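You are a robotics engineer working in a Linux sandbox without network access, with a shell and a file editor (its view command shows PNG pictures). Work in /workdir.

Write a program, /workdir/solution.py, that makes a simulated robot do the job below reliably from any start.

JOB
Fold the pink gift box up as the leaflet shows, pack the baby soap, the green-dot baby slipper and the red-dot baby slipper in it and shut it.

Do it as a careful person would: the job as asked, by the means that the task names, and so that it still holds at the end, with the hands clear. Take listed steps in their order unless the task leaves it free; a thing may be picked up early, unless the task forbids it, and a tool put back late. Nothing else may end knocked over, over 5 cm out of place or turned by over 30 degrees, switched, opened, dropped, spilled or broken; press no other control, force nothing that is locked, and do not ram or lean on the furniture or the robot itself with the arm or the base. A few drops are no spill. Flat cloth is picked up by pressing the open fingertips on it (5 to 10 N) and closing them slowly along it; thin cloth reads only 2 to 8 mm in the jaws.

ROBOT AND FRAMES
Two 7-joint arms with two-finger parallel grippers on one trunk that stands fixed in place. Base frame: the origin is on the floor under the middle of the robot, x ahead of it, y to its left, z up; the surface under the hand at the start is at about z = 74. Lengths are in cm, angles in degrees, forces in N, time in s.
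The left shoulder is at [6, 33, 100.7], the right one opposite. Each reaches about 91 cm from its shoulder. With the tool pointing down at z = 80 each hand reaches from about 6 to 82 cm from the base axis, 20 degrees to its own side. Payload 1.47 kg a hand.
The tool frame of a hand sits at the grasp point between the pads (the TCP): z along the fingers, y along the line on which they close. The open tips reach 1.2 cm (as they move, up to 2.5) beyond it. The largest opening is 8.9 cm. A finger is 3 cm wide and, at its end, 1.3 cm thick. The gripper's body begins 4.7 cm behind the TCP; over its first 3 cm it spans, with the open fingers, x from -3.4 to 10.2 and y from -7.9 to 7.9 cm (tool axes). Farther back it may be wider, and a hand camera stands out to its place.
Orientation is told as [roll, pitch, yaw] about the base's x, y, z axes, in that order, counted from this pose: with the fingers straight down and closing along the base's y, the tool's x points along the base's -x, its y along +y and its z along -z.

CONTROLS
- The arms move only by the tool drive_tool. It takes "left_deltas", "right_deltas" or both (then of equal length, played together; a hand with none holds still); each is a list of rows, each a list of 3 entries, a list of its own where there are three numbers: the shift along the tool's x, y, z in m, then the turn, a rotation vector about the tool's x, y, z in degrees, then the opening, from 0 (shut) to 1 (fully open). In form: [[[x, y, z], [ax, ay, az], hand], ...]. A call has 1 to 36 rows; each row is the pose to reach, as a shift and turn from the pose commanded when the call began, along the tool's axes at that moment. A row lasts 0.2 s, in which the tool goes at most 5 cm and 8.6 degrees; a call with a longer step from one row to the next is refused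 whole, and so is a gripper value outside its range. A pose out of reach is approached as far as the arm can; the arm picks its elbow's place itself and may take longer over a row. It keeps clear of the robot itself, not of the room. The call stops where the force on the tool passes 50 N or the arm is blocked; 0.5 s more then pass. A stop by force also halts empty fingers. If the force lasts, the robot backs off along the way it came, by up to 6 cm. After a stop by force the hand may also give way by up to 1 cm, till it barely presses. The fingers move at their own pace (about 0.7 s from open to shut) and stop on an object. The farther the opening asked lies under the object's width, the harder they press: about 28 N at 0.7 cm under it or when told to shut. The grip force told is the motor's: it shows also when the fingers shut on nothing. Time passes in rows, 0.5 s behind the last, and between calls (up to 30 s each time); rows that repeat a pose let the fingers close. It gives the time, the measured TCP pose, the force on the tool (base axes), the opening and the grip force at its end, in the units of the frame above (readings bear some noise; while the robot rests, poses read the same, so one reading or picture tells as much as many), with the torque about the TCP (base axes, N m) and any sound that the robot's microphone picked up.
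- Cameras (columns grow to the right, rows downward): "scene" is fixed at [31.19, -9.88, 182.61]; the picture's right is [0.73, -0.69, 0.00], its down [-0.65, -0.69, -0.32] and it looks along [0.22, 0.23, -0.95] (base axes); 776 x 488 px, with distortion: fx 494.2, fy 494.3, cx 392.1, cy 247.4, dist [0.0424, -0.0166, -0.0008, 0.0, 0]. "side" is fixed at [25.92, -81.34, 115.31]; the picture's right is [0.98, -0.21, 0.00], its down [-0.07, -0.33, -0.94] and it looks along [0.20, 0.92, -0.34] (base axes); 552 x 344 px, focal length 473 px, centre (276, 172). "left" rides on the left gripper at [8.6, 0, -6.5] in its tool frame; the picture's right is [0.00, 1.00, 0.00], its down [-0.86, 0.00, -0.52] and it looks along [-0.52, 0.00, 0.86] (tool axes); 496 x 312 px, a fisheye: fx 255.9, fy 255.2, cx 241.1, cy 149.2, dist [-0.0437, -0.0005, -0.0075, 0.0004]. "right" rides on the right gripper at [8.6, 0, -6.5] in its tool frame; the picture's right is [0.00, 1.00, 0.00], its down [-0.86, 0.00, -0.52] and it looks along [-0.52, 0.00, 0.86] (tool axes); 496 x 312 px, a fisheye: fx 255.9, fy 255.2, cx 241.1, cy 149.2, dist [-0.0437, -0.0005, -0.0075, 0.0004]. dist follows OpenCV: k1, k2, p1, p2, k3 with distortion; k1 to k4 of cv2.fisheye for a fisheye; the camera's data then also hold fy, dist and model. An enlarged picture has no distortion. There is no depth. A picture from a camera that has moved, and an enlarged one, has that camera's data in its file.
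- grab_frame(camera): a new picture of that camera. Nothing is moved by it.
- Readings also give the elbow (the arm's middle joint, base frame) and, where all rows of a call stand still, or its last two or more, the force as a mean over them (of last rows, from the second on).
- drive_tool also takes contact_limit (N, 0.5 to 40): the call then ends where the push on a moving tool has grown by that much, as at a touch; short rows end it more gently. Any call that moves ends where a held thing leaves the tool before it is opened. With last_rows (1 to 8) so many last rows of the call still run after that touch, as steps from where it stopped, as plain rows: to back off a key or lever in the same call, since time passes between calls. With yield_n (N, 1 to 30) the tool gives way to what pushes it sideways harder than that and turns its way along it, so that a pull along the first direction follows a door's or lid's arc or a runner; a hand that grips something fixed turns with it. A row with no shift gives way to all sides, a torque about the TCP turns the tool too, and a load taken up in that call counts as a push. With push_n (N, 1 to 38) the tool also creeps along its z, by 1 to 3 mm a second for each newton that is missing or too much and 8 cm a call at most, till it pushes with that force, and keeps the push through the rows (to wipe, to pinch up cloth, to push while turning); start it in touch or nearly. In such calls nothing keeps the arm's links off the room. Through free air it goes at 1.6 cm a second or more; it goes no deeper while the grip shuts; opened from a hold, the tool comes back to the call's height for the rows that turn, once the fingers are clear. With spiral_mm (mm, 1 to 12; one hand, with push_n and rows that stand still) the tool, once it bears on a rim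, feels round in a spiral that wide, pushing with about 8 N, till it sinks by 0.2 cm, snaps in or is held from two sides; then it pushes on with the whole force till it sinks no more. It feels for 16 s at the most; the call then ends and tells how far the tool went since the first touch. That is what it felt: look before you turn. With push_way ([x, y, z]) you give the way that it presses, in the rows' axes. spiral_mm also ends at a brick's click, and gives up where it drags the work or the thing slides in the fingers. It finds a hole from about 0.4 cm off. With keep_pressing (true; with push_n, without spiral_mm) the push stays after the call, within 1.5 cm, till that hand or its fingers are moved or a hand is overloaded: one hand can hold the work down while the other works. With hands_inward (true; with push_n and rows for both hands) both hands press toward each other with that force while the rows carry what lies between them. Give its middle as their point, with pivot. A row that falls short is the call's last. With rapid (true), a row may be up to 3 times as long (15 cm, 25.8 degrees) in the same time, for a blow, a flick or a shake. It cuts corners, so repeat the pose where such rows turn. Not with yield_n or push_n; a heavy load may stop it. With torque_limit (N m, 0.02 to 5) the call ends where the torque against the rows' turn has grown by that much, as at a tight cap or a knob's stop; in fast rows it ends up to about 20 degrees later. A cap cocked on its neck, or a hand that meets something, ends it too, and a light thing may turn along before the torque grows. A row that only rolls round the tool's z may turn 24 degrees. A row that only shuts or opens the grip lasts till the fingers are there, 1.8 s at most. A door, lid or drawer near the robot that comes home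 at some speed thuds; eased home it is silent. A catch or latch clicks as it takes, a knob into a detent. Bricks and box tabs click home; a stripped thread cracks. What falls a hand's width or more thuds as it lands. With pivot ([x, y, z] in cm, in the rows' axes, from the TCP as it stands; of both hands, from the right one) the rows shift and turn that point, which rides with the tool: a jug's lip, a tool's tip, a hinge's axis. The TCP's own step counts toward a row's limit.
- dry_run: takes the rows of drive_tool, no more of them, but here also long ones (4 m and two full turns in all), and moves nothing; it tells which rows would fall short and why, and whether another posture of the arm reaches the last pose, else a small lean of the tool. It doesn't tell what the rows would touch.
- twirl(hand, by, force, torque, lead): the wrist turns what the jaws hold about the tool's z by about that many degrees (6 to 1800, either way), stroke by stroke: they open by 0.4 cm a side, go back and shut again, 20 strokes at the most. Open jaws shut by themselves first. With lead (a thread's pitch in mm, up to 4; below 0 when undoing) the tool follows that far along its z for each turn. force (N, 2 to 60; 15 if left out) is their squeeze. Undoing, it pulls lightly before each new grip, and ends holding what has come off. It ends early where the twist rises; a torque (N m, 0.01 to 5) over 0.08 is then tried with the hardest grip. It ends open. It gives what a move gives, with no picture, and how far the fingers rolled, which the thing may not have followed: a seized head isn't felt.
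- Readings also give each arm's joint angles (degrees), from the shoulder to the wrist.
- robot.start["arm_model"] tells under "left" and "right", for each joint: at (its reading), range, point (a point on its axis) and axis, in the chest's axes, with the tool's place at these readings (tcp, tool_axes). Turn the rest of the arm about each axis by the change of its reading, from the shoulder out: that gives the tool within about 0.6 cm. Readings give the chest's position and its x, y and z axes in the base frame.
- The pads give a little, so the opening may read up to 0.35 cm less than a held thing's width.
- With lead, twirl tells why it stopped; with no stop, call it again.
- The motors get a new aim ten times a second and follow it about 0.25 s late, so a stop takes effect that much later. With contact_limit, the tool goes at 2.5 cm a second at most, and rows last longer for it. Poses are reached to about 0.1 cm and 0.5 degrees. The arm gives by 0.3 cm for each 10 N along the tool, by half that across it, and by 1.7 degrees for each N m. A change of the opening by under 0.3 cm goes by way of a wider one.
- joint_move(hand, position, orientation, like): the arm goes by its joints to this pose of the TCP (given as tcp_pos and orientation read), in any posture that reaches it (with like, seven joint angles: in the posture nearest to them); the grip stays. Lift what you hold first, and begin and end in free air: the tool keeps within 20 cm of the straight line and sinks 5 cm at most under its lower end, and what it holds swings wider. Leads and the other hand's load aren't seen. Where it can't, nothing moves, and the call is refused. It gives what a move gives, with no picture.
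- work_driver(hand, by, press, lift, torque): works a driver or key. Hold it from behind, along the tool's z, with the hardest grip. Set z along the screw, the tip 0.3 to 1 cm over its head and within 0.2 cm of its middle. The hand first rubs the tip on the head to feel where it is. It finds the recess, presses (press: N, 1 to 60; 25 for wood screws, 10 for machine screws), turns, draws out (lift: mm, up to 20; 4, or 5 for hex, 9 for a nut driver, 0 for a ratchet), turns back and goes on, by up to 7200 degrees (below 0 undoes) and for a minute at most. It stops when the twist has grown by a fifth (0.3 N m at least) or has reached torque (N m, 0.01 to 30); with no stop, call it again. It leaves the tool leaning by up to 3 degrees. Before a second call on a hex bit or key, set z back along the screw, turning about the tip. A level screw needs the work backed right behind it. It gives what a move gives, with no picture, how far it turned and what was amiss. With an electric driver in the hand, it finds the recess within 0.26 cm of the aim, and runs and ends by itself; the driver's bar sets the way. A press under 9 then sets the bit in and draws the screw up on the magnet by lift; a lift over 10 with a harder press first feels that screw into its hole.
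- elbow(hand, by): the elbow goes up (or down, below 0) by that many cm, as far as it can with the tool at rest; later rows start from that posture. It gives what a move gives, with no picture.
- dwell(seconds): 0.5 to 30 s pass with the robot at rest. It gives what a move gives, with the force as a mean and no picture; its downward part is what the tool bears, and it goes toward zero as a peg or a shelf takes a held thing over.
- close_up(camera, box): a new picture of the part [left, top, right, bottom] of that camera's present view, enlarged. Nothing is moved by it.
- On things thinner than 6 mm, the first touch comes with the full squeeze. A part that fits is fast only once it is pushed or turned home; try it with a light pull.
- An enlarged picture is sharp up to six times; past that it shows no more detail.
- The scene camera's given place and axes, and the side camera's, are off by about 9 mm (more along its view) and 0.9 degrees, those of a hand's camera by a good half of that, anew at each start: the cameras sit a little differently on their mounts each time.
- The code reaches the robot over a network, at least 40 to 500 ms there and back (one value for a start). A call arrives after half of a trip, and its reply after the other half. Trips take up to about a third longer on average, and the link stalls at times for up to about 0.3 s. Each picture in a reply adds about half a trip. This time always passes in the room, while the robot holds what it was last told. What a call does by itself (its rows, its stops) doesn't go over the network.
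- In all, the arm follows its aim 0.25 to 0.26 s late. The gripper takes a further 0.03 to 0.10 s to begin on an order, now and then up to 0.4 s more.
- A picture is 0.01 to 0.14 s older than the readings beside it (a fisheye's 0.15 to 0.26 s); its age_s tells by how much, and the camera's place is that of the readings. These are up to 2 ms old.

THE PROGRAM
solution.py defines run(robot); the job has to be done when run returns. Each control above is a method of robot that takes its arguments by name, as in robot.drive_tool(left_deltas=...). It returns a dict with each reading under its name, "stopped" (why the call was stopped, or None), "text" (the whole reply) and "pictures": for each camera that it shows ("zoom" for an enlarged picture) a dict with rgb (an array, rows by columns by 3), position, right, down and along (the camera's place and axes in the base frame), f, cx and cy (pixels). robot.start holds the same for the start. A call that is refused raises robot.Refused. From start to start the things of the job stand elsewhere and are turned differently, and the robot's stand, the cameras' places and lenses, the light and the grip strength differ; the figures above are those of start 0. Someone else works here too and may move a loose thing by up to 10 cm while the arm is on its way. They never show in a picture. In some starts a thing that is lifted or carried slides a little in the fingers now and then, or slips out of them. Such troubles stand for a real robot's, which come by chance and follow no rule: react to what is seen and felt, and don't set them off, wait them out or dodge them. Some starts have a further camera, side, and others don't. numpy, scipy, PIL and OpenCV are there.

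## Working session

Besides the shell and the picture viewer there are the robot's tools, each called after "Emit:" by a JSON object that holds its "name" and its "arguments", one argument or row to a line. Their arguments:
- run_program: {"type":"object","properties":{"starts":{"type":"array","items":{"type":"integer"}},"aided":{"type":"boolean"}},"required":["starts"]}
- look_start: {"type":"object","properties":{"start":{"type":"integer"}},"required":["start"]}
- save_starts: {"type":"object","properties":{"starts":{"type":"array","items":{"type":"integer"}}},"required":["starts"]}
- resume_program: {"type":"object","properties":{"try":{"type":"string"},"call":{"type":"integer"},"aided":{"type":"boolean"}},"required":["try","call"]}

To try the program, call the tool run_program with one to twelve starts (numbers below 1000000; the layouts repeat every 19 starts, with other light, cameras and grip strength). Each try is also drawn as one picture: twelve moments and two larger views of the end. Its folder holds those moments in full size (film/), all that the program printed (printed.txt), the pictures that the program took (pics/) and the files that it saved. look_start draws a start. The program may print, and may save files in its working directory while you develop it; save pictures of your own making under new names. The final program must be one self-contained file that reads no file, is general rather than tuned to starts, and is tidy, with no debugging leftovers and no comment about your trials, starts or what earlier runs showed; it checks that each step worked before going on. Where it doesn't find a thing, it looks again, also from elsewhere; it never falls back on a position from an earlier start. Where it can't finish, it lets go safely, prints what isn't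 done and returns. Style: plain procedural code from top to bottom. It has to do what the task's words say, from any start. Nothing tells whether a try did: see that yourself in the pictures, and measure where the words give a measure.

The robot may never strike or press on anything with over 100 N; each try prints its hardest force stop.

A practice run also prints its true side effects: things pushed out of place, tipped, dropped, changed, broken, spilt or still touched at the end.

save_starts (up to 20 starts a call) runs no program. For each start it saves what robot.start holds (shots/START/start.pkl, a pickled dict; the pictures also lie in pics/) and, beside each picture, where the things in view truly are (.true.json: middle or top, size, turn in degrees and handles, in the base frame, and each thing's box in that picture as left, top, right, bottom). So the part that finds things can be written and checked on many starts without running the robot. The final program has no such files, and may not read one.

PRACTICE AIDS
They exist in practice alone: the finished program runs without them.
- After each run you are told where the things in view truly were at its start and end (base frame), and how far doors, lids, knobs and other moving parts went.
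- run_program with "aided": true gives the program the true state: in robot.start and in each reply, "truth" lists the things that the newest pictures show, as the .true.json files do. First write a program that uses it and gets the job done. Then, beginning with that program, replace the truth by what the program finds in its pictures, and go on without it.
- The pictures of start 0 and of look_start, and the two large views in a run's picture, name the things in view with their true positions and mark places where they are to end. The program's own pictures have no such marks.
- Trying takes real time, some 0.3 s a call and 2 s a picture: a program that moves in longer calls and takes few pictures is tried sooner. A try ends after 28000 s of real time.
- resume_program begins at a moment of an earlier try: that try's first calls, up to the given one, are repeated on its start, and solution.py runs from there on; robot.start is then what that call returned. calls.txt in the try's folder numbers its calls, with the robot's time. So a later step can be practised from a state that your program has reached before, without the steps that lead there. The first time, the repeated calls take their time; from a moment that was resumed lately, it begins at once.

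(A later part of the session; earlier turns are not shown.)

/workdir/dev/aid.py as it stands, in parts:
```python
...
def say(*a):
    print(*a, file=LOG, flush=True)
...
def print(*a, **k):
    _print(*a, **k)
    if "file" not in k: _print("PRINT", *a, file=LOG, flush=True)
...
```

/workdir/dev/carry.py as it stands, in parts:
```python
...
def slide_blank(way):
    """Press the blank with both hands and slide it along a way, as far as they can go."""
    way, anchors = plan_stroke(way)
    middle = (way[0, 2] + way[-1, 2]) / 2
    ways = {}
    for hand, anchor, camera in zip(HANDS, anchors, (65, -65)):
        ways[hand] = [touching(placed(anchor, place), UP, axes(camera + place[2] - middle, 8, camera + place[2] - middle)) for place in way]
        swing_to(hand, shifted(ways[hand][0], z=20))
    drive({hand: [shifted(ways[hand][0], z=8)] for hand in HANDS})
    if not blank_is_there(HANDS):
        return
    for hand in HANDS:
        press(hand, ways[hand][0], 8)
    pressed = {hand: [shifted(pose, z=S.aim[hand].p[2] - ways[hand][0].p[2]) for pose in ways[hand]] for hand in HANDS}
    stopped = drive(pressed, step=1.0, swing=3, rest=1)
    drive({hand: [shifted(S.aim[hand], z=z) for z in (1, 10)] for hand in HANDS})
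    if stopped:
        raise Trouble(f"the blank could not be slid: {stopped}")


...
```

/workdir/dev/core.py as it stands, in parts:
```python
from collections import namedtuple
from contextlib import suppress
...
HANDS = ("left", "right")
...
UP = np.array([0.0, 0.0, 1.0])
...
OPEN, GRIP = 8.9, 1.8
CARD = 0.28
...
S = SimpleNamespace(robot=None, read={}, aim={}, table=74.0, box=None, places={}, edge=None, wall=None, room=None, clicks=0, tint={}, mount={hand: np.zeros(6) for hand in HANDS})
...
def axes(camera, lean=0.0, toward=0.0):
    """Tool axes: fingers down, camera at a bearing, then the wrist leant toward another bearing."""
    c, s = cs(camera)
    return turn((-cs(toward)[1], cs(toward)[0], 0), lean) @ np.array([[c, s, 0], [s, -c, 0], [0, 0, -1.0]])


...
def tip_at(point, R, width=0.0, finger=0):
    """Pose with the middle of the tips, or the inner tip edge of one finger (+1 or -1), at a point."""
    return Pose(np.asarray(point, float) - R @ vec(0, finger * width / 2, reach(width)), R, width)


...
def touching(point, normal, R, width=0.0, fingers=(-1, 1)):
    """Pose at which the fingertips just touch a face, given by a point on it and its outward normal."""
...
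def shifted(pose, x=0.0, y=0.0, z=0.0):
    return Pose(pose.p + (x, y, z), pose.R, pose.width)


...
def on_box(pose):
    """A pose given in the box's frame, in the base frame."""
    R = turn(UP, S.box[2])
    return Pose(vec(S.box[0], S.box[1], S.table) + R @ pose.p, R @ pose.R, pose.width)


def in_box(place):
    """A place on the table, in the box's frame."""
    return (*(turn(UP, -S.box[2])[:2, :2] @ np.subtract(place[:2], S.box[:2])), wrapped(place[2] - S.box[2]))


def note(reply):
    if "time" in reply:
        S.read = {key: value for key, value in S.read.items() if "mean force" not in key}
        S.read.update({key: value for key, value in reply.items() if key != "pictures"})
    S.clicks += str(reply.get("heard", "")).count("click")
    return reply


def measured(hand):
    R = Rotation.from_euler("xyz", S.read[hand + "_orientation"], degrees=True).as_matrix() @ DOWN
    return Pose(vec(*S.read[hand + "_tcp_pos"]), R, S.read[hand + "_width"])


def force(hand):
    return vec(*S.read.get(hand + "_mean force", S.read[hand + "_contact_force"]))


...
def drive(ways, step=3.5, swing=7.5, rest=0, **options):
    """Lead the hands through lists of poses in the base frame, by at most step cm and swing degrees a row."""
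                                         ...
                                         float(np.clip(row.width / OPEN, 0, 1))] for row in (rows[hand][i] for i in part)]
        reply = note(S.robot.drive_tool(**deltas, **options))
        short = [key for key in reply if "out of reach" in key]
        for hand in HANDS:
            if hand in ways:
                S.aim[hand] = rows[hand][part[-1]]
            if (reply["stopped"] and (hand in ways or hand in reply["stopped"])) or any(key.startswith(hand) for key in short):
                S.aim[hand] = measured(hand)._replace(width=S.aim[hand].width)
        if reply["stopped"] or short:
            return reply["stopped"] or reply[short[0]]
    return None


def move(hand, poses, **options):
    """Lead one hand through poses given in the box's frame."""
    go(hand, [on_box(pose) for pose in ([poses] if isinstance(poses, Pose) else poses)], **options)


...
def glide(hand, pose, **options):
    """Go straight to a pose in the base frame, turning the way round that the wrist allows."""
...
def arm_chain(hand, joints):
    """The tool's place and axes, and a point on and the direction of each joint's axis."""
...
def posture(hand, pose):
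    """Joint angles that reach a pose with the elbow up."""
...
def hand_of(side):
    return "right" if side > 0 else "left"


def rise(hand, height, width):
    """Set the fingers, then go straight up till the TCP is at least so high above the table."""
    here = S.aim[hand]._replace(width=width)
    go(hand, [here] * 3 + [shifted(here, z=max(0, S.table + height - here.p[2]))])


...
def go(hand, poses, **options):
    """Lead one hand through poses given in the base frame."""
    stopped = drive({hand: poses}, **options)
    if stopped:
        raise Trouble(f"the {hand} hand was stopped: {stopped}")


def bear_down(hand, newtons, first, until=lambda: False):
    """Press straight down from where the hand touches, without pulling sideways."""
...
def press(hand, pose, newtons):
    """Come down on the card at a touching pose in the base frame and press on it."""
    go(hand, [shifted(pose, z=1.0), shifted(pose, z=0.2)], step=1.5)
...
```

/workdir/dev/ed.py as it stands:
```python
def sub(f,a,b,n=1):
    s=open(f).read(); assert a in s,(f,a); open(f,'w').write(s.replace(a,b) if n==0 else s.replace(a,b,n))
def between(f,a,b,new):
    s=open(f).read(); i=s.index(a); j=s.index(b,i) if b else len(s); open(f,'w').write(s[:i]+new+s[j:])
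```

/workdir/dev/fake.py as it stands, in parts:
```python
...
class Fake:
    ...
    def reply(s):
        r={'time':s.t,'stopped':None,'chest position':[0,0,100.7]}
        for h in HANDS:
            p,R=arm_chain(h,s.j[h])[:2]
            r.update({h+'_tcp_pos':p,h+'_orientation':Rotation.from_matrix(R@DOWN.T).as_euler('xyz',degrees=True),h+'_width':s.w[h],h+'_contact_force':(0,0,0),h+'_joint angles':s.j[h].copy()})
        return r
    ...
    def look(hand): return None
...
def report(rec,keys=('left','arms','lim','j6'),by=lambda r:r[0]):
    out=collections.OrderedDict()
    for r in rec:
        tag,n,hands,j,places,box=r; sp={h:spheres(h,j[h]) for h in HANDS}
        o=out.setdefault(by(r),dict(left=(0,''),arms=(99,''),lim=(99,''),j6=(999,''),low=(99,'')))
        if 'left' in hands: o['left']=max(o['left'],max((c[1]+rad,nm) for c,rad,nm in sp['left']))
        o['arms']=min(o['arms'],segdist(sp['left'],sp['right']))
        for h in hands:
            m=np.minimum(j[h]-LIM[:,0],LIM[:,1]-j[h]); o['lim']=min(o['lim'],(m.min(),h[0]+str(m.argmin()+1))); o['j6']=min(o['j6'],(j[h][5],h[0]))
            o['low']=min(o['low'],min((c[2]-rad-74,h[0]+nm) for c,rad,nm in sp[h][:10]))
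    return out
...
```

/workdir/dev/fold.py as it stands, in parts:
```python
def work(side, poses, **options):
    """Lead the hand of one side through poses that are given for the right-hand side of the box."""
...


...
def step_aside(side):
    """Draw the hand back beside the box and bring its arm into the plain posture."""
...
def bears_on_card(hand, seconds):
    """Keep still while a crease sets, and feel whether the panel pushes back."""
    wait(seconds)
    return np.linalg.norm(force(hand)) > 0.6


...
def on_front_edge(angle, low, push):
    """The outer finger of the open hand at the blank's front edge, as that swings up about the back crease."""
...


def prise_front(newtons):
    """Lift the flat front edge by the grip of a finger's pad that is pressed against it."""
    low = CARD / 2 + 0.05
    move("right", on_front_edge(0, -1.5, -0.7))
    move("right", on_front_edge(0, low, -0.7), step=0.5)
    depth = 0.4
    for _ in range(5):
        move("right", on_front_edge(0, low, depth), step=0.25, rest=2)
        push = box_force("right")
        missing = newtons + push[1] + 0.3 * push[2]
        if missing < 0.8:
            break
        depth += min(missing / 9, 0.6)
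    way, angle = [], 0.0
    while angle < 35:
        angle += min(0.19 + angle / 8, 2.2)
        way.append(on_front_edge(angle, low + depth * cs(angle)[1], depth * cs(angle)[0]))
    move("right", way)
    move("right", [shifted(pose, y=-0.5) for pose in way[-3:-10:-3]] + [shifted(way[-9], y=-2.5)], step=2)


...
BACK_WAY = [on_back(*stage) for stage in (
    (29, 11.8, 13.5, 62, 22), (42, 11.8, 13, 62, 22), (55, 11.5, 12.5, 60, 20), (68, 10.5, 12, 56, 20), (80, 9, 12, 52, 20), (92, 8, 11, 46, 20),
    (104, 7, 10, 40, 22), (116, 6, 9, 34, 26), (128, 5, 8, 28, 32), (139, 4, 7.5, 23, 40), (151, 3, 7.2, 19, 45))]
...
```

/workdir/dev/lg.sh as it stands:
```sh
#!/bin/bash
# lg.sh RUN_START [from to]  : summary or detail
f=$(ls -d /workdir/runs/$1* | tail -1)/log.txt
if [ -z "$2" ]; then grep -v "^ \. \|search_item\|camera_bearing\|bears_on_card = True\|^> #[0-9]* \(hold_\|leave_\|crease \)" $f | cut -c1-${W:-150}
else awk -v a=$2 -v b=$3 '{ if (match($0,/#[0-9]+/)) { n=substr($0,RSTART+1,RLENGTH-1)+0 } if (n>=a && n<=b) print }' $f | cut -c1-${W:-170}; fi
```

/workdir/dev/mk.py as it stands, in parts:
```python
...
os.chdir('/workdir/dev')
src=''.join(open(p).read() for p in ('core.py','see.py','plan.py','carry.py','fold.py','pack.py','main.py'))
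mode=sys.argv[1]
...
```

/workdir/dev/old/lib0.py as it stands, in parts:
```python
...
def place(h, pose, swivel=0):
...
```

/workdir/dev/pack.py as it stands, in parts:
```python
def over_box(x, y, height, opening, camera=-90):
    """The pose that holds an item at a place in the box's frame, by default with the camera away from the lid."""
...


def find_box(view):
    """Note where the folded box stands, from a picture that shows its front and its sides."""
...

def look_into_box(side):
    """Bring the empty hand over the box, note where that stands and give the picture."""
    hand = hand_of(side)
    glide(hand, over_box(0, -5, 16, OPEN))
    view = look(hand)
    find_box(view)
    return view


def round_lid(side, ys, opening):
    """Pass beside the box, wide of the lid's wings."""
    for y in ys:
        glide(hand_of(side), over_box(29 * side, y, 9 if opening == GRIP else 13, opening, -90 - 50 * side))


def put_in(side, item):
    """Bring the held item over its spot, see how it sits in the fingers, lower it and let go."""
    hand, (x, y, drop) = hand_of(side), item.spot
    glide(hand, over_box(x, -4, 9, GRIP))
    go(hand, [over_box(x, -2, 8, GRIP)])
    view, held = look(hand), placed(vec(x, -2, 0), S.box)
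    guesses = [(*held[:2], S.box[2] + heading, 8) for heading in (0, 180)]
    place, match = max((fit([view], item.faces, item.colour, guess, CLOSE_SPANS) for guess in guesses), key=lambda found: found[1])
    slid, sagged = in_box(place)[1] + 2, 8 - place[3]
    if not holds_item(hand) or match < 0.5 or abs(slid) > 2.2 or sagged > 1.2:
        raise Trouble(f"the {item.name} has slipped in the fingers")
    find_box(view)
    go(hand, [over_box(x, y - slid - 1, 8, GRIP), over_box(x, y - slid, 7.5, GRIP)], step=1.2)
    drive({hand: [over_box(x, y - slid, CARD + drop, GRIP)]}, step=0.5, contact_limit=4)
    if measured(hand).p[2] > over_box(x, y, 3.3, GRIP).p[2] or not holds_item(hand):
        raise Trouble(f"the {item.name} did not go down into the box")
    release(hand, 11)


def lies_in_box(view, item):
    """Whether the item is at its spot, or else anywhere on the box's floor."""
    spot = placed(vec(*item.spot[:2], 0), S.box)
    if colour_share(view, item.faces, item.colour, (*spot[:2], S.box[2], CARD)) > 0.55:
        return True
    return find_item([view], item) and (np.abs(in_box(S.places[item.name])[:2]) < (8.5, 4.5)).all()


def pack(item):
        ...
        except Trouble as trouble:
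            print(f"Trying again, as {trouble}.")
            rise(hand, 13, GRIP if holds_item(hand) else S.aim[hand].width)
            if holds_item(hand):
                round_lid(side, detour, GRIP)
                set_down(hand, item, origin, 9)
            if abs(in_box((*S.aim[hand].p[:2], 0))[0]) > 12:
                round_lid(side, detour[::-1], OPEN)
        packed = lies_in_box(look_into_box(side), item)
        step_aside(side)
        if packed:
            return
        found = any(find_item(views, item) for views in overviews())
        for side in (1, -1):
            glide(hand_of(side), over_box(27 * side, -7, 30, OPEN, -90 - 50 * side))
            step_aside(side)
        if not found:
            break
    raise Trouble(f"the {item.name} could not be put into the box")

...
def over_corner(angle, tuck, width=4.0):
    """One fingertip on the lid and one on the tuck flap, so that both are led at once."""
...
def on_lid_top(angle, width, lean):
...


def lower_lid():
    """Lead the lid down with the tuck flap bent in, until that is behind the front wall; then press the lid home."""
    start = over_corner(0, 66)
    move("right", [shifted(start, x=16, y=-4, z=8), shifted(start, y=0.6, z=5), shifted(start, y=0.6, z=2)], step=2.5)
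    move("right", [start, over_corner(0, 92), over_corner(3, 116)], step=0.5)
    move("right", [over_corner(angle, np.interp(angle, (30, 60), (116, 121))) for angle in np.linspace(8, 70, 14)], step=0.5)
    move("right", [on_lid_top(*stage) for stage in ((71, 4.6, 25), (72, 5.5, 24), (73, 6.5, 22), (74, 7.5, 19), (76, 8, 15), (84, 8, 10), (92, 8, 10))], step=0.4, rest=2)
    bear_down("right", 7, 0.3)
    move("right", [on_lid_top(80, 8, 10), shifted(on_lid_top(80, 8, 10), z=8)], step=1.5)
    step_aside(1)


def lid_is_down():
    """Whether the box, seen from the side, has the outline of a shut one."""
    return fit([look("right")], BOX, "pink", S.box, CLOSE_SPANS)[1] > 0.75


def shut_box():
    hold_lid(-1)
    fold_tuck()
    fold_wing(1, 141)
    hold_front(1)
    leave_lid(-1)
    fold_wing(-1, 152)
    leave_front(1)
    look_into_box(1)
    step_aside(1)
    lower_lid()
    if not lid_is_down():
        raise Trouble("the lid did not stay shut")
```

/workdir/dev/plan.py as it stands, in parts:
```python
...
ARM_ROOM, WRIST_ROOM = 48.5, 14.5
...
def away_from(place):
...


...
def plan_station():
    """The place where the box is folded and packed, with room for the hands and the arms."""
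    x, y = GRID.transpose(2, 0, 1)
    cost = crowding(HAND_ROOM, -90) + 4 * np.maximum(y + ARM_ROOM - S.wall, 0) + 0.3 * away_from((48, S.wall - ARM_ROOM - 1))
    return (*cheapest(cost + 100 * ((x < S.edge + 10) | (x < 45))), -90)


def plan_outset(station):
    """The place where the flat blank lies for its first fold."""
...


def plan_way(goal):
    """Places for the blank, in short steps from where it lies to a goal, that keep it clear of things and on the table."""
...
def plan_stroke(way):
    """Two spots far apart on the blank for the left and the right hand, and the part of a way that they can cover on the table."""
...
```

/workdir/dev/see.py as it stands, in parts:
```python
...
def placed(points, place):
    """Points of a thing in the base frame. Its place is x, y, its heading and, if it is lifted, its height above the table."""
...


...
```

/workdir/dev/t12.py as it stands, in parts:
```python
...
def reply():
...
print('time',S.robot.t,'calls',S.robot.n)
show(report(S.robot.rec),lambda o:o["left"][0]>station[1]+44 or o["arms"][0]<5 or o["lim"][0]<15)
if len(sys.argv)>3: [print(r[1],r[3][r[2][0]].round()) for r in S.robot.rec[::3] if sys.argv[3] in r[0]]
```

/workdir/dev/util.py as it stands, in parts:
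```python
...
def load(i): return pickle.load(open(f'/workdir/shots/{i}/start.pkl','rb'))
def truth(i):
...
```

```bash
cd /workdir/dev; ./lg.sh 069_start10 63 70; ./lg.sh 069_start12 63 69; python3 - <<'E'
from ed import *
sub('core.py','''        if reply["stopped"] or short:
            return reply["stopped"] or reply[short[0]]
''','''        if "left the tool" in str(reply["stopped"]) and all(S.aim[hand].width != GRIP for hand in ways):
            row = part[0] + int(re.search(r"row (\\d+)", reply["stopped"])[1]) - 1
            return drive({hand: way[min(row, total - 1):] for hand, way in rows.items()}, step, swing, **options)
        if reply["stopped"] or short:
            return reply["stopped"] or reply[short[0]]
''')
sub('core.py','from collections','import re\nfrom collections')
sub('core.py','''till the TCP is at least so high above the table."""
    here = S.aim[hand]._replace(width=width)
    go(hand, [here] * 3 + [shifted(here, z=max(0, S.table + height - here.p[2]))])
''','''till the TCP is so high above the table or the arm is stretched."""
    here = S.aim[hand]._replace(width=width)
    drive({hand: [here] * 3 + [shifted(here, z=max(0, S.table + height - here.p[2]))]})
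''')
between('pack.py','def lower_lid','def lid_is_down','''def lower_lid():
    """Lead the lid down with the tuck flap bent in, until that is behind the front wall; then press the lid home."""
    start = over_corner(0, 66)
    work(-1, [shifted(start, x=16, y=-4, z=7), shifted(start, y=0.6, z=5), shifted(start, y=0.6, z=2)], step=2.5)
    work(-1, [start, over_corner(0, 92), over_corner(3, 116)], step=0.5)
    work(-1, [over_corner(angle, np.interp(angle, (30, 60), (116, 121))) for angle in np.linspace(8, 70, 14)], step=0.5)
    work(-1, [on_lid_top(*stage) for stage in ((71, 4.6, 25), (72, 5.5, 24), (73, 6.5, 22), (74, 7.5, 19), (76, 8, 15), (84, 8, 10), (92, 8, 10))], step=0.4, rest=2)
    bear_down("left", 7, 0.3)
    work(-1, [on_lid_top(80, 8, 10), shifted(on_lid_top(80, 8, 10), z=8)], step=1.5)
    step_aside(-1)


''')
E
cat > x1.py <<'E'
def main():
    S.wall=59.0
    out=plan_outset((48,9.5,-90)); way,anchors=plan_stroke(plan_way(out)); say(way[[0,-1]],anchors)
    middle = (way[0, 2] + way[-1, 2]) / 2
    ways = {}
    for hand, anchor, camera in zip(HANDS, anchors, (65, -65)):
        ways[hand] = [touching(placed(anchor, place), UP, axes(camera + place[2] - middle, 8, camera + place[2] - middle)) for place in way]
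    drive({hand: [shifted(ways[hand][0], z=8)] for hand in HANDS})
    for hand in HANDS:
        press(hand, ways[hand][0], 16)
    pressed = {hand: [shifted(pose, z=S.aim[hand].p[2] - ways[hand][0].p[2]) for pose in ways[hand]] for hand in HANDS}
    for part in np.array_split(np.arange(len(way)),6):
        drive({h:[pressed[h][i] for i in part] for h in HANDS}, step=1.0, swing=3)
        note(S.robot.grab_frame(camera="scene")); b=S.truth["pink gift box"]
        say("want",way[part[-1]],"is",b["centre"],b["yaw"],[[np.round(in_box((*(measured(h).p+measured(h).R[:,2]*2.5)[:2],0))[:2],1) for h in HANDS] for S.box in [(*b["centre"][:2],b["yaw"])]])
E
python3 mk.py resume 069_start3 49 x1.py
```

```text
 #63 fit pink = (45.38 5.87 -95.03) 0.80
 #63 blank_is_there = True
 . #64 drive t=131 L[-20.35 -2.86 0.56] F[-0.6 0.2 0. ] w0.0 j[ 3 10 4 143 13 32 57]
 . #65 drive t=132 L[-20.4 -2.79 0.42] F[-1.4 -2. 6.6] w0.0 j[ 3 10 4 143 13 31 58]
 . #66 drive t=135 R[19.66 1.93 0.71] F[-0. 0.4 -0.1] w0.0 j[21 15 2 135 15 31 77]
 . #67 drive t=136 R[19.65 2.01 0.44] F[1.9 -2. 5. ] w0.0 j[21 16 2 135 15 31 78]
 . #68 drive t=138 R[19.65 2.01 0.43] F[0.3 -0.6 6.9] w0.0 j[22 15 2 135 15 30 78]
 . #69 drive t=143 L[-22.7 -8.09 0.42] F[1.4 2. 6.9] w0.0 j[ 1 2 2 154 16 28 57] R[16.34 0.4 0.41] F[2.3 1.9 8.2] w0.0 j[24 16 4 134 14 30 78]
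 . #70 drive t=145 L[-22.98 -8.26 10.44] F[0.6 0.1 -0.6] w0.0 j[ 0 -16 2 150 10 49 62] R[16.11 -0. 9.81] F[0.2 0.1 -0.4] w0.0 j[24 3 3 132 11 45 82]
> #70 survey
 #63 fit pink = (37.79 -2.97 -63.01) 0.85
 #63 blank_is_there = True
 . #64 drive t=104 L[-11.95 8.26 0.7 ] F[-0.2 -0.2 0.1] w0.0 j[27 8 4 145 17 25 94]
 . #65 drive t=106 L[-11.82 8.27 0.44] F[-1.7 -0.6 6.1] w0.0 j[27 9 4 145 17 24 94]
 . #66 drive t=108 R[19.89 -2.49 0.58] F[-0.7 -0.2 0.5] w0.0 j[ 8 12 5 140 12 33 54]
 . #67 drive t=109 R[20.03 -2.43 0.42] F[-0.9 -1.8 6.7] w0.0 j[ 8 12 5 140 12 32 54]
 . #68 drive t=116 L[-10.17 12.78 0.42] F[2.2 -1. 7. ] w0.0 j[24 16 2 134 14 32 66] R[13.03 -11.73 0.42] F[2.9 -1.4 8. ] w0.0 j[14 -6 10 164 24 22 81]
 . #69 drive t=118 L[-10.36 12.73 9.93] F[-0.1 -0.8 0.3] w0.0 j[24 4 1 131 10 48 69] R[12.99 -11.54 10.11] F[0.1 -0.5 0.1] w0.0 j[14 -25 8 159 16 46 88]
> #69 survey
ok 1376
```

Emit:
{"name": "resume_program", "arguments": {
  "try": "069_start3",
  "call": 49,
  "aided": true
}}

```text
start 3: the program ran to its end; ended at 124 s after 19 calls; force stops 0; side effects: gift front is still touched; gift left dust is still touched; picture: runs/070_start3/film.png
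truly, at the start (base frame, cm): pink gift box middle [51.9, -2.0, 74.1], turned 124.0 degrees; baby soap middle [72.6, 30.2, 75.2], turned 13.0 degrees; pink gift box inside top [51.6, -2.2, 74.3], turned 124.0 degrees; green-dot baby slipper middle [55.2, 37.7, 75.6], turned 163.0 degrees; red-dot baby slipper middle [52.5, -24.6, 75.6], turned 83.0 degrees; pink gift box back wall middle [44.3, -7.2, 74.1], turned to -0.0 degrees (shut 90.0, open 0.0); pink gift box lid middle [36.8, -12.3, 74.1], turned to -0.0 degrees (shut 90.0, open 0.0); pink gift box left back ear middle [51.9, -18.0, 74.1], turned to 0.0 degrees (shut 90.0, open 0.0); pink gift box left lid wing middle [43.5, -22.2, 74.1], turned to 0.0 degrees (shut 90.0, open 0.0); pink gift box left outer wall middle [59.7, -13.5, 74.1], turned to 0.0 degrees (shut 90.0, open 0.0); pink gift box tuck flap middle [29.7, -17.2, 74.1], turned to -0.0 degrees (shut 90.0, open 0.0); pink gift box right back ear middle [36.9, 3.8, 74.1], turned to 0.0 degrees (shut 90.0, open 0.0); pink gift box right lid wing middle [30.0, -2.5, 74.1], turned to 0.0 degrees (shut 90.0, open 0.0); pink gift box left wall top middle [61.7, -16.3, 74.1], turned to 0.0 degrees (shut 90.0, open 0.0); pink gift box left inner wall middle [63.5, -19.0, 74.1], turned to 0.0 degrees (shut 90.0, open 0.0); pink gift box front wall middle [59.5, 3.2, 74.1], turned to 0.0 degrees (shut 90.0, open 0.0)
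truly, at the end (base frame, cm): pink gift box middle [59.8, 9.8, 74.2], turned 168.0 degrees; baby soap middle [72.6, 30.2, 75.2], turned 13.0 degrees; pink gift box inside top [59.8, 9.4, 74.3], turned 168.0 degrees; green-dot baby slipper middle [59.2, 40.3, 75.6], turned -121.0 degrees; red-dot baby slipper middle [52.5, -24.6, 75.6], turned 83.0 degrees; pink gift box left lid wing middle [67.8, -10.6, 74.1], turned to -0.1 degrees (shut 90.0, open 0.0); pink gift box right front ear middle [48.7, 21.4, 74.2], turned to 0.1 degrees (shut 90.0, open 0.0); pink gift box left back ear middle [70.9, -1.8, 74.2], turned to 0.2 degrees (shut 90.0, open 0.0); pink gift box right outer wall middle [46.2, 12.6, 74.2], turned to 0.1 degrees (shut 90.0, open 0.0); pink gift box front wall middle [61.7, 18.8, 74.1], turned to 0.0 degrees (shut 90.0, open 0.0); pink gift box right wall top middle [42.9, 13.3, 74.2], turned to 0.0 degrees (shut 90.0, open 0.0); pink gift box lid middle [56.1, -8.1, 74.1], turned to 0.0 degrees (shut 90.0, open 0.0); pink gift box right inner wall middle [39.7, 14.0, 74.2], turned to -0.0 degrees (shut 90.0, open 0.0); pink gift box back wall middle [58.0, 0.8, 74.2], turned to -0.0 degrees (shut 90.0, open 0.0); pink gift box tuck flap middle [54.4, -16.6, 74.2], turned to 0.3 degrees (shut 90.0, open 0.0); pink gift box left outer wall middle [73.5, 6.9, 74.2], turned to -0.0 degrees (shut 90.0, open 0.0)
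truly, parts that move: pink gift box back wall turns from 90 (shut) to 0 (open) degrees: -0 at the start, -0.1 to -0 on the way, -0 at the end; pink gift box lid turns from 90 (shut) to 0 (open) degrees: -0 at the start, -0 to -0 on the way, 0 at the end; pink gift box left back ear turns from 90 (shut) to 0 (open) degrees: 0 at the start, 0 to 0.2 on the way, 0.2 at the end; pink gift box left lid wing turns from 90 (shut) to 0 (open) degrees: 0 at the start, -0.1 to 0 on the way, -0.1 at the end; pink gift box left outer wall turns from 90 (shut) to 0 (open) degrees: 0 at the start, 0 to 0 on the way, -0 at the end; pink gift box tuck flap turns from 90 (shut) to 0 (open) degrees: -0 at the start, -0 to 0.3 on the way, 0.3 at the end; pink gift box right back ear turns from 90 (shut) to 0 (open) degrees: 0 at the start, 0 to 0 on the way, 0 at the end; pink gift box right lid wing turns from 90 (shut) to 0 (open) degrees: 0 at the start, 0 to 0 on the way, 0 at the end
```

```bash
cd /workdir/dev; ./lg.sh 070 0 200
```

```text
 #49 plan_outset = (44.00 9.50 -90)
[[ 51.65  -2.05 124.44]
 [ 57.5   10.5  177.81]] (array([ 6.  , -9.3 ,  0.28]), array([-12.  ,  19.  ,   0.28]))
 . #50 drive t=101 L[5.69 -8.26 8.51] F[-0.6 -0.8 -0.4] w0.0 j[24 26 1 101 8 56 58] R[-11.09 18.39 8.38] F[0. 0. 0.2] w0.01 j[12 -6 1 146 13 39 96]
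 . #51 drive t=103 L[5.92 -8.31 0.61] F[-0.3 -0.3 -0.7] w0.0 j[24 34 1 104 9 46 57]
 . #52 drive t=105 L[5.89 -8.38 0.4 ] F[2.8 2. 9.1] w0.0 j[24 34 1 104 9 46 57]
 . #53 drive t=106 L[5.88 -8.38 0.38] F[2.9 1.6 14.3] w0.0 j[24 34 1 104 9 45 57]
 . #54 drive t=108 R[-11.08 18.3 0.82] F[0.2 -0.8 -1. ] w0.01 j[13 6 2 148 18 24 90]
 . #55 drive t=109 R[-11.2 18.32 0.41] F[0.1 2.6 8.5] w0.01 j[13 7 2 148 18 23 90]
 . #56 drive t=111 R[-11.2 18.33 0.39] F[4.2 1.7 16.8] w0.01 j[13 7 2 148 19 23 90]
 . #57 drive t=112 L[8.07 -9.8 0.39] F[-1.9 2.9 12.1] w0.0 j[21 32 1 107 9 44 53] R[-9.04 16.85 0.42] F[-3.8 7.8 17.9] w0.01 j[16 8 3 147 17 23 96]
want [ 51.5    1.   124.44] is [52.0, 0.3, 74.2] 124.0 [[array([ 6.4, -8.1]), array([-10.9,  18.4])]]
 . #59 drive t=115 L[ 7.08 -13.58 0.41] F[1.7 4.3 13.3] w0.0 j[18 36 0 100 9 48 49] R[-10.09 13.05 0.4 ] F[-1.6 7.7 19.8] w0.01 j[19 15 2 137 14 26 101]
want [ 55.5    4.5  124.44] is [55.7, 3.6, 74.2] 124.0 [[array([ 6.4, -8.7]), array([-10.8,  18. ])]]
 . #61 drive t=118 L[ 7.87 -12.62 0.41] F[-2.1 2.5 12. ] w0.0 j[15 38 -2 97 11 49 53] R[-13.28 10.82 0.39] F[2.1 6.4 16.2] w0.01 j[19 26 1 118 13 35 91]
want [ 59.5    7.5  134.14] is [59.6, 6.3, 74.2] 132.0 [[array([ 6.6, -8.9]), array([-11. ,  17.3])]]
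 . #63 drive t=120 L[10.42 -9.1 0.4 ] F[-4.2 -1.4 9.8] w0.0 j[15 32 -5 108 16 42 62] R[-13.53 11.98 0.4 ] F[2. 5.6 14.1] w0.01 j[17 36 3 102 9 43 80]
want [ 59.5  10.  148.7] is [60.4, 8.6, 74.1] 144.0 [[array([ 7.6, -8.7]), array([-11.4,  16.9])]]
 . #65 drive t=122 L[12.18 -6.26 0.42] F[-2.4 -1.5 11. ] w0.0 j[19 24 -7 123 19 35 74] R[-12.89 13.84 0.4 ] F[2.3 6.6 14.4] w0.01 j[16 43 5 89 5 50 69]
want [ 57.    11.   163.26] is [59.1, 9.8, 74.2] 156.0 [[array([ 8.9, -8.1]), array([-11.4,  16.8])]]
 . #67 drive t=124 L[9.93 -5.92 0.42] F[-1.8 -1.2 11.1] w0.0 j[23 21 -9 128 22 30 88] R[-15.87 13.1 0.41] F[2.9 4.8 12. ] w0.01 j[16 58 6 62 1 64 57]
want [ 57.5   10.5  177.81] is [59.8, 9.8, 74.2] 168.0 [[array([ 9.2, -7.7]), array([-12.1,  16.3])]]
```

```bash
cd /workdir/dev; W=140 ./lg.sh 069_start10 87 119 | cut -c1-100; W=200 ./lg.sh 069_start10 144 175 | grep "dwell\|bears" | sed 's/j\[[^]]*\]//g'; W=100 ./lg.sh 069_start12 88 97
```

```text
 #87 fit pink = (43.51 8.53 -92.12) 0.79
 #87 blank_is_there = True
 #87 hold_blank = True
> #87 lift_walls (48.00 9.50 -90)
 . #88 drive t=186 R[6.23 -9.42 14.29] F[0.3 0.8 -0.5] w8.89 j[33 1 20 129 -3 49 147]
> #88 prise_front 6
 . #89 drive t=188 R[5.97 -8.83 1.87] F[-0.7 -0.4 0. ] w8.89 j[35 18 16 132 -14 30 155]
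 . #90 drive t=189 R[6.08 -8.6 0.21] F[0.2 0.1 0.5] w8.89 j[36 20 15 132 -16 28 156]
 . #91 drive t=192 R[5.88 -7.54 0.43] F[1.6 -4.1 6.5] w8.92 j[35 21 15 130 -15 29 154]
 . #92 drive t=194 R[5.84 -7.19 0.43] F[0.3 -4.8 7.5] w8.92 j[35 22 15 130 -14 29 153]
 . #93 drive t=195 R[5.89 -6.75 0.44] F[-0.1 -3.7 6.2] w8.92 j[34 22 15 129 -14 29 153]
 . #94 drive t=197 R[5.85 -6.24 0.45] F[0.2 -3.2 5.3] w8.92 j[34 22 15 128 -15 29 153]
 . #95 drive t=199 R[5.81 -5.73 0.45] F[-0.2 -3. 5.3] w8.87 j[34 23 14 128 -14 30 152]
 . #96 drive t=206 R[5.84 -2.06 9.4 ] F[-0.2 -0. 0.2] w8.87 j[31 15 16 121 -8 44 144]
 . #97 drive t=207 R[6.04 -6.99 5.23] F[0.1 -0.3 -0.7] w8.87 j[34 14 16 130 -10 35 151]
 . #98 drive t=209 R[6.02 -7.52 0.5 ] F[0.2 0.5 0.4] w8.87 j[36 21 14 131 -15 28 154]
 . #99 drive t=214 R[6.03 -4.92 8.18] F[-0.5 -0. -0.4] w8.87 j[33 13 16 126 -8 41 147]
 . #100 drive t=218 R[6.06 3.09 15.04] F[-0.5 -0.1 0.7] w8.87 j[29 17 14 107 -5 57 137]
 . #101 drive t=220 R[6.17 3.09 15.1 ] F[-0.2 -0.1 0.2] w0.0 j[28 16 14 106 -4 59 136]
 . #102 drive t=223 R[ 6.12 -10.89 18.95] F[0.6 0.6 -0.5] w8.88 j[34 -3 19 125 1 58 145]
 . #103 drive t=225 R[6.07 -9.48 14.15] F[-0.7 -0.5 0.6] w8.88 j[34 1 20 128 -3 49 147]
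> #103 prise_front 8
 . #104 drive t=226 R[6.19 -8.69 1.5 ] F[-0.5 1.1 0.1] w8.88 j[35 18 16 132 -14 29 155]
 . #105 drive t=228 R[5.99 -8.62 0.21] F[0.2 0.8 1.5] w8.88 j[36 20 15 132 -16 28 156]
 . #106 drive t=230 R[5.93 -7.65 0.15] F[1.8 -5.1 3.9] w8.88 j[35 22 15 130 -15 29 154]
 . #107 drive t=232 R[5.94 -7.58 0.15] F[1.8 -9.1 4.1] w8.89 j[35 22 15 130 -15 29 153]
 . #108 drive t=239 R[6.07 -4.04 10.48] F[ 6.1 -10.2 5.1] w8.89 j[31 12 17 123 -7 46 144]
 . #109 drive t=242 R[6.2 -8.56 5.77] F[-0.2 0.3 0.7] w8.88 j[35 12 17 132 -10 36 151]
 . #110 drive t=243 R[6.02 -7.7 0.66] F[-0.6 -0.3 0.2] w8.88 j[36 20 14 131 -14 29 154]
 . #111 drive t=248 R[6. -5.14 8.01] F[1.3 -3.9 0.2] w8.88 j[33 13 16 126 -8 41 146]
 . #112 drive t=252 R[6.01 3.15 15.07] F[0.4 -2.1 -0.8] w8.88 j[29 17 14 107 -5 57 137]
 . #113 drive t=254 R[5.95 3.25 15.03] F[-0. 0.4 0.3] w0.31 j[29 16 14 106 -5 58 136]
 . #114 drive t=258 R[5.88 7.38 15.3 ] F[-3. -2.2 1.7] w0.31 j[25 22 16 97 -6 62 134]
 . #115 drive t=261 R[6.04 -1.37 12.64] F[-0.2 3.5 -0.7] w0.31 j[28 12 18 116 -5 52 140]
 . #116 drive t=267 L[-20.59 6.04 20.53] F[0.3 0.8 0.2] w8.9 j[ 6 -4 -8 123 16 62 78]
 . #117 drive t=270 R[5.83 -6.02 4.13] F[-0.5 0.1 1.8] w0.28 j[31 16 18 127 -8 38 147]
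 . #118 drive t=272 R[6.04 -6.16 3.23] F[0.1 0.8 1. ] w0.28 j[30 23 16 119 -10 40 142]
#119 lift_walls t=272 box[-0.1 0. 0.2] 0/1 back=40 front=89
> #119 crease_walls
 . #147 dwell t=363 L[-6.93 1.88 1.77] F[-0.3 -0.5 0.3] w0.0  R[5.54 -6.22 3.39] F[0.6 -0.2 4.6] w0.3 
 #147 bears_on_card left = True
 . #151 dwell t=384 L[-7. -1.79 1.98] F[-0.3 0.7 0. ] w0.0  R[5.53 -6.29 3.38] F[1.1 -0.5 4.8] w0.3 
 #151 bears_on_card left = True
 . #166 dwell t=424 L[-5.53 -6.01 3.39] F[-1.2 0.1 4.9] w0.34  R[7.02 1.87 1.69] F[0.3 -0.3 0.3] w0.01 
 #166 bears_on_card right = False
 . #170 dwell t=440 L[-5.49 -6.05 3.34] F[-0.7 0. 5.2] w0.33  R[7.06 2.04 1.72] F[0.4 -0.5 0.2] w0.01 
 #170 bears_on_card right = True
 . #174 dwell t=461 L[-5.55 -6.19 3.23] F[-0.9 -0.7 5.4] w0.26  R[7.1 -1.85 2.13] F[0.4 0.5 0.1] w0.01 
 #174 bears_on_card right = True
 . #88 drive t=153 R[6.2 -9.29 14.37] F[-0.6 0.5 0. ] w8.88 j[34 -23 15 152 5 49 128]
> #88 prise_front 6
 . #89 drive t=155 R[6.05 -8.63 1.85] F[-0.4 0.8 0.2] w8.88 j[29 0 18 157 -4 21 136]
 . #90 drive t=156 R[6.01 -8.55 0.22] F[0.5 0.4 0.2] w8.88 j[29 4 18 157 -9 18 139]
 . #91 drive t=158 R[6.1 -7.8 0.14] F[1.4 -7. 6.9] w8.91 j[28 5 17 155 -8 19 137]
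 . #92 drive t=159 R[6.09 -7.8 0.14] F[1.6 -8.3 6.5] w8.91 j[28 5 17 155 -8 19 137]
 . #93 drive t=166 R[6.15 -4.26 10.66] F[3.8 -9.7 4.8] w8.91 j[27 -9 16 147 2 41 126]
 . #94 drive t=168 R[6. -8.88 5.89] F[0.2 1.1 -0.3] w8.89 j[29 -9 20 157 3 30 131]
 . #95 drive t=169 R[6.04 -7.61 0.66] F[0.4 -0.5 0.8] w8.89 j[26 4 19 156 -9 19 138]
 . #96 drive t=173 R[6.17 -5.31 8.05] F[ 3.6 -10.4 4.7] w8.94 j[26 -7 18 150 2 36 127]
 . #97 drive t=177 R[6.03 3.21 15.08] F[1. -1.2 -0.6] w8.89 j[22 -2 15 130 0 52 121]
```

```bash
cd /workdir/dev; grep -h "dwell" ../runs/069*/log.txt ../runs/06[0-5]*/log.txt | sed 's/j\[[^]]*\]//g' | cut -c1-120 | tail -32; grep -h -m3 dwell ../runs/069_start10/calls.txt; python3 - <<'E'
import pickle,numpy as np,glob
M=[]
for f in glob.glob('/workdir/runs/06[89]*/views.pkl'):
    st=pickle.load(open(f.replace('views','states'),'rb'))
    for n,s in st.items():
        if n=='room': continue
        s=pickle.loads(s); r=s['read']
        if n<20 and 'left_mean force' in r: M+= [r['left_mean force'],r['right_mean force']]
M=np.array(M); print(M.shape,M.mean(0),M.std(0))
E
```

```text
 . #127 dwell t=296 L[-20.76 0.21 0.6 ] F[0.3 0.5 14.6] w8.98  R[-5.15 2.4 3.45] F[2.2 -5.6 8.3] w9.0 
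 . #132 dwell t=322 L[-20.74 0.17 0.61] F[-0.4 -0.8 14.9] w8.98  R[2.92 1.44 3.91] F[4.4 3.7 7. ] w0.01 
 . #147 dwell t=363 L[-6.93 1.88 1.77] F[-0.3 -0.5 0.3] w0.0  R[5.54 -6.22 3.39] F[0.6 -0.2 4.6] w0.3 
 . #151 dwell t=384 L[-7. -1.79 1.98] F[-0.3 0.7 0. ] w0.0  R[5.53 -6.29 3.38] F[1.1 -0.5 4.8] w0.3 
 . #166 dwell t=424 L[-5.53 -6.01 3.39] F[-1.2 0.1 4.9] w0.34  R[7.02 1.87 1.69] F[0.3 -0.3 0.3] w0.01 
 . #170 dwell t=440 L[-5.49 -6.05 3.34] F[-0.7 0. 5.2] w0.33  R[7.06 2.04 1.72] F[0.4 -0.5 0.2] w0.01 
 . #174 dwell t=461 L[-5.55 -6.19 3.23] F[-0.9 -0.7 5.4] w0.26  R[7.1 -1.85 2.13] F[0.4 0.5 0.1] w0.01 
 . #186 dwell t=492 L[-5.47 -6.1 3.2 ] F[-1.4 -0.3 4.4] w0.3  R[11.14 -2.31 10.12] F[1.2 -0.1 0.5] w0.01 
 . #204 dwell t=536 L[-11.16 -2.28 10.32] F[-0.7 -0. 0.6] w0.0  R[5.51 -6.06 3.42] F[1.4 0. 4.1] w0.27 
 . #356 dwell t=882 L[-7.64 6.06 13.92] F[0.5 -1.5 3.7] w0.29  R[-3.79 1.91 17.38] F[0.5 0.8 5. ] w0.0 
 . #364 dwell t=904 L[-7.84 6.19 13.92] F[-1.4 -0.3 4.4] w0.32  R[7.47 2.95 9.75] F[1.7 -0.8 -1. ] w0.0 
 . #379 dwell t=942 L[-6.9 3.44 9.78] F[-1.2 -1.2 0.3] w0.0  R[5.52 -5.98 3.31] F[2.4 1. 3. ] w0.29 
 . #112 dwell t=217 L[-20.62 0.03 0.61] F[0. -0.9 16.1] w8.97  R[-5.19 2.41 3.41] F[1.7 -5.7 8.7] w9.01 
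 . #117 dwell t=241 L[-20.61 0.04 0.58] F[-0.9 -1.9 15.8] w8.99  R[2.96 1.44 3.93] F[4.5 3.6 7.1] w0.0 
5 13.1 s dwell
7 15.2 s dwell
11 22.6 s dwell
(162, 3) [ 0.00777778 -0.00555556 -0.02234568] [0.14595365 0.14048417 0.1690297 ]grep: ../runs/06[0-5]*/log.txt: No such file or directory
```

```bash
cd /workdir/dev; python3 - <<'E'
from ed import *
sub('fold.py','np.linalg.norm(force(hand)) > 0.6','np.linalg.norm(force(hand)) > 0.35')
sub('fold.py','''    low = CARD / 2 + 0.05
    move("right", on_front_edge(0, -1.5, -0.7))
    move("right", on_front_edge(0, low, -0.7), step=0.5)
''','''    move("right", on_front_edge(0, -1.5, -0.7))
    for low in np.arange(CARD / 2, 0.7, 0.06):
        move("right", on_front_edge(0, low, -0.7), step=0.5, rest=3)
        if force("right")[2] > 1.5:
            break
''')
sub('carry.py','press(hand, ways[hand][0], 8)','press(hand, ways[hand][0], 14)')
sub('pack.py','CARD)) > 0.55:','CARD)) > 0.4:')
s=open('fake.py').read()
s=s.replace("j6=(999,''),low","j4=(999,''),low").replace("o['j6']=min(o['j6'],(j[h][5],h[0]))","o['j4']=min(o['j4'],(j[h][3],h[0]))").replace("'_contact_force':(0,0,0)","'_contact_force':(0,0,2)")
open('fake.py','w').write(s)
s=open('t12.py').read().replace('o["lim"][0]<15)','o["lim"][0]<12 or o["j4"][0]<55)'); open('t12.py','w').write(s)
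E
python3 t12.py 50 10.5 | cut -c1-150 & python3 t12.py 48 -1.5 > o2.txt; wait; cut -c1-150 o2.txt; python3 mk.py dev
```

```text
time 669.600000000009 calls 242
lift_walls                                     left=48.3:neck0 arms=4.1:wrist/knuckle lim=12.8:r7 j4=100.8:l low=12.8:lw7
crease<crease_walls                            left=0.0: arms=9.2:wrist/w7top lim=-47.5:r4 j4=-50.5:r low=4.9:relbow2
step_aside<crease_walls                        left=0.0: arms=33.8:elbow2/neck1 lim=-75.7:r4 j4=-78.7:r low=6.4:relbow2
swing_to<step_aside<crease_walls*              left=0.0: arms=13.7:fore/knuckle lim=-57.1:r4 j4=-60.1:r low=11.4:relbow2
crease<fold_ears                               left=50.8:w7top arms=9.8:knuckle/knuckle lim=-8.0:r5 j4=85.8:r low=9.7:rw7
step_aside<fold_ears                           left=51.4:neck0 arms=22.3:knuckle/w7 lim=-8.5:r5 j4=93.4:r low=21.0:rw7
swing_to<step_aside<fold_ears*                 left=51.2:neck0 arms=22.8:knuckle/w7 lim=6.5:r5 j4=96.4:r low=26.4:rw7
hold_lid                                       left=55.0:neck0 arms=16.8:knuckle/w7 lim=56.3:l4 j4=102.4:l low=21.7:lw7
roll_side                                      left=56.2:elbow arms=14.3:knuckle/knuckle lim=24.2:l4 j4=126.3:r low=15.0:rw7
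step_aside<roll_side                           left=59.0:elbow arms=22.0:knuckle/knuckle lim=34.3:l4 j4=126.5:r low=29.2:rw7
swing_to<step_aside<roll_side*                 left=57.2:elbow arms=28.5:knuckle/knuckle lim=39.8:l4 j4=126.5:r low=31.2:lw7
step_aside<pack                                left=49.3:neck0 arms=15.2:knuckle/knuckle lim=-8.1:l7 j4=104.2:r low=31.2:lw7
crease<fold_tuck                               left=0.0: arms=10.0:knuckle/knuckle lim=49.2:r4 j4=46.2:r low=29.2:rw7
crease<fold_wing                               left=55.4:neck0 arms=12.3:knuckle/knuckle lim=39.6:l4 j4=92.3:l low=16.4:lw7
step_aside<fold_wing                           left=54.6:w7top arms=24.4:knuckle/w7 lim=43.5:r4 j4=126.5:r low=21.2:lw7
time 669.400000000009 calls 242
rise<overviews<<lambda>                        left=44.7:elbow arms=18.6:knuckle/knuckle lim=14.0:l7 j4=112.6:r low=42.1:rw7
swing_to<overviews<<lambda>*                   left=44.6:elbow arms=20.4:knuckle/knuckle lim=22.5:r7 j4=88.2:r low=43.0:lw7
lift_walls                                     left=41.8:elbow arms=4.6:w7top/knuckle lim=25.0:r4 j4=85.4:l low=12.8:lw7
crease<crease_walls                            left=0.0: arms=10.9:wrist/w7top lim=19.5:r7 j4=36.3:r low=9.9:rw7
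step_aside                                     left=41.5:elbow arms=15.2:knuckle/knuckle lim=7.3:r7 j4=127.1:r low=26.8:lw7
raise_side                                     left=44.2:elbow arms=8.9:knuckle/w7 lim=21.3:r4 j4=136.3:l low=13.2:lw7
step_aside<raise_side                          left=43.8:elbow arms=21.1:knuckle/w7 lim=26.7:r4 j4=134.3:l low=29.1:lw7
swing_to<step_aside<raise_side*                left=43.1:elbow arms=21.2:w7/knuckle lim=32.1:r4 j4=134.3:l low=30.4:lw7
hold_lid                                       left=43.6:neck0 arms=16.8:knuckle/w7 lim=50.3:r4 j4=112.4:r low=21.7:lw7
roll_side                                      left=44.5:elbow arms=14.3:knuckle/knuckle lim=21.1:r4 j4=137.2:l low=15.0:rw7
step_aside<roll_side                           left=44.2:elbow arms=22.0:knuckle/knuckle lim=31.1:r4 j4=134.3:l low=29.2:rw7
swing_to<step_aside<roll_side*                 left=43.9:elbow arms=28.4:knuckle/knuckle lim=33.6:r4 j4=134.3:l low=30.8:rw7
leave_lid                                      left=42.7:neck0 arms=16.8:knuckle/w7 lim=54.8:l4 j4=115.8:r low=22.0:lw7
step_aside<leave_lid                           left=43.0:neck0 arms=24.5:knuckle/neck0 lim=45.6:l4 j4=130.0:r low=27.7:lw7
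swing_to<step_aside<leave_lid*                 left=42.8:neck0 arms=24.5:knuckle/w7 lim=45.7:l4 j4=134.3:l low=27.9:rw7
glide<round_lid<pack                           left=44.2:elbow arms=34.1:cam/knuckle lim=27.0:r4 j4=121.2:l low=24.6:lw7
swing_to<pick<pack*                            left=44.3:neck0 arms=37.6:cam/knuckle lim=32.2:r4 j4=117.7:l low=28.6:lw7
pick<pack                                      left=44.3:neck0 arms=39.6:cam/knuckle lim=33.1:l4 j4=119.7:l low=15.6:lw7
step_aside<pack                                left=42.5:elbow arms=14.4:w7top/neck0 lim=8.8:r7 j4=122.8:l low=31.2:lw7
crease<fold_wing                               left=43.6:neck0 arms=12.3:knuckle/knuckle lim=38.8:r4 j4=102.9:r low=16.4:lw7
step_aside<fold_wing                           left=42.6:w7top arms=23.2:knuckle/neck0 lim=38.2:l4 j4=134.3:l low=21.2:lw7
lower_lid                                      left=41.1:elbow arms=13.9:w7top/neck0 lim=1.4:l7 j4=67.3:l low=19.1:lw7
ok 1363
```

```bash
cd /workdir/dev; cat > t14.py <<'E'
from fake import *
S.robot=Fake()
for st in ((46,10),(48,-1.5),(48,5),(48,10),(50,5),(50,10)):
    S.box=(*st,-90); row=[]
    for pose in [tip_at((22, 3, 16), axes(60, 30, 0)), shifted(BACK_WAY[0], x=7, z=4), shifted(BACK_WAY[0], x=6)]+BACK_WAY[:5]+[shifted(BACK_WAY[3], x=7, y=1)]:
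        q=on_box(pose); j=posture('right',q); row.append(f"{j[3]:.0f}/{np.linalg.norm(arm_chain('right',j)[0]-q.p):.1f}")
    print(st,*row)
for p in BACK_WAY[:4]: print(p.p+p.R[:,2]*2.5)
E
python3 t14.py; ./lg.sh 069_start10 128 134
```

```text
(46, 10) 129/0.0 59/0.0 58/0.0 55/0.0 66/0.0 79/0.0 88/0.0 95/0.0 88/0.0
(48, -1.5) 126/0.0 38/0.0 37/0.0 44/0.0 58/0.0 74/0.0 85/0.0 94/0.0 80/0.0
(48, 5) 126/0.0 46/0.0 44/0.0 44/0.0 59/0.0 74/0.0 84/0.0 92/0.0 82/0.0
(48, 10) 125/0.0 47/0.0 45/0.0 41/0.0 56/0.0 72/0.0 82/0.0 89/0.0 82/0.0
(50, 5) 122/0.0 27/0.4 13/0.7 31/0.7 46/0.0 66/0.0 78/0.0 86/0.0 75/0.0
(50, 10) 121/0.0 24/0.2 30/0.6 11/1.0 43/0.0 64/0.0 75/0.0 83/0.0 75/0.0
[11.56 19.2   5.33]
[11.51 17.21  7.62]
[11.2  14.84  9.36]
[10.17 12.2  10.47]
 . #128 drive t=299 R[-5.04 -5.07 14.55] F[0.8 -0.4 0.2] w8.79 j[43 25 14 98 -17 54 155]
> #128 crease 1 back wall 6
 . #129 drive t=305 R[17.37 19.34 5.2 ] F[0.7 0.7 0. ] w0.01 j[-4 75 17 43 41 89 -7]
 . #130 drive t=310 R[9.35 11.03 10.91] F[0.4 -0. -0.7] w0.01 j[ 0 43 18 87 46 67 -10]
 . #131 drive t=315 R[3.07 1.83 4.4 ] F[7. 6.1 13.1] w0.01 j[29 36 8 95 17 54 25]
 . #132 dwell t=322 L[-20.74 0.17 0.61] F[-0.4 -0.8 14.9] w8.98 j[ 4 16 -5 138 33 30 60] R[2.92 1.44 3.91] F[4.4 3.7 7. ] w0.01 j[29 36 8 95 17 53 25]
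 #132 bears_on_card right = True
 . #133 drive t=326 R[16.97 13.27 10.55] F[-0.8 -0.1 -0.5] w0.01 j[-7 46 17 82 43 75 -13]
 . #134 drive t=329 R[17.58 -4.41 20.54] F[0.7 -0.4 -0.7] w0.01 j[-13 5 20 125 54 77 -19]
```

```bash
cd /workdir/dev; python3 - <<'E'
from ed import *
sub('plan.py','0.3 * away_from((48, S.wall - ARM_ROOM - 1))','0.3 * away_from((47, S.wall - ARM_ROOM - 1))')
sub('plan.py','100 * ((x < S.edge + 10) | (x < 45))','100 * ((x < S.edge + 7.5) | (x < 45)) + 20 * np.maximum(x - 47.5, 0)')
s=open('pack.py').read()
i=s.index('def look_into_box'); j=s.index('def round_lid'); k=s.index('def put_in')
s=s[:i]+s[j:k]+'''def look_into_box(side):
    """Take a picture from over the box with the empty hand, and note where the box stands."""
    hand = hand_of(side)
    glide(hand, over_box(0, -5, 16, OPEN))
    view = look(hand)
    round_lid(side, [-7], OPEN)
    step_aside(side)
    find_box(view)
    return view


'''+s[k:]
open('pack.py','w').write(s)
sub('pack.py','''        packed = lies_in_box(look_into_box(side), item)
        step_aside(side)
        if packed:
''','''        if lies_in_box(look_into_box(side), item):
''')
sub('pack.py','''    look_into_box(1)
    step_aside(1)
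''','''    look_into_box(1)
''')
E
python3 t12.py 47.5 10.5 | cut -c1-150;  python3 mk.py dev
```

```text
time 676.8000000000097 calls 246
lift_walls                                     left=48.3:neck0 arms=4.1:wrist/knuckle lim=12.8:r7 j4=100.8:l low=12.8:lw7
crease<crease_walls                            left=0.0: arms=9.0:wrist/w7top lim=11.5:r7 j4=45.6:r low=9.9:rw7
hold_lid                                       left=54.8:neck0 arms=16.8:knuckle/w7 lim=51.3:l4 j4=108.2:l low=21.7:lw7
step_aside<roll_side                           left=55.3:elbow arms=22.0:knuckle/knuckle lim=28.5:l4 j4=131.3:r low=29.2:rw7
crease<fold_wing                               left=55.2:neck0 arms=12.3:knuckle/knuckle lim=34.8:l4 j4=98.9:l low=16.4:lw7
step_aside<fold_wing                           left=54.6:w7top arms=24.4:knuckle/w7 lim=38.7:r4 j4=131.3:r low=21.2:lw7
ok 1362
```

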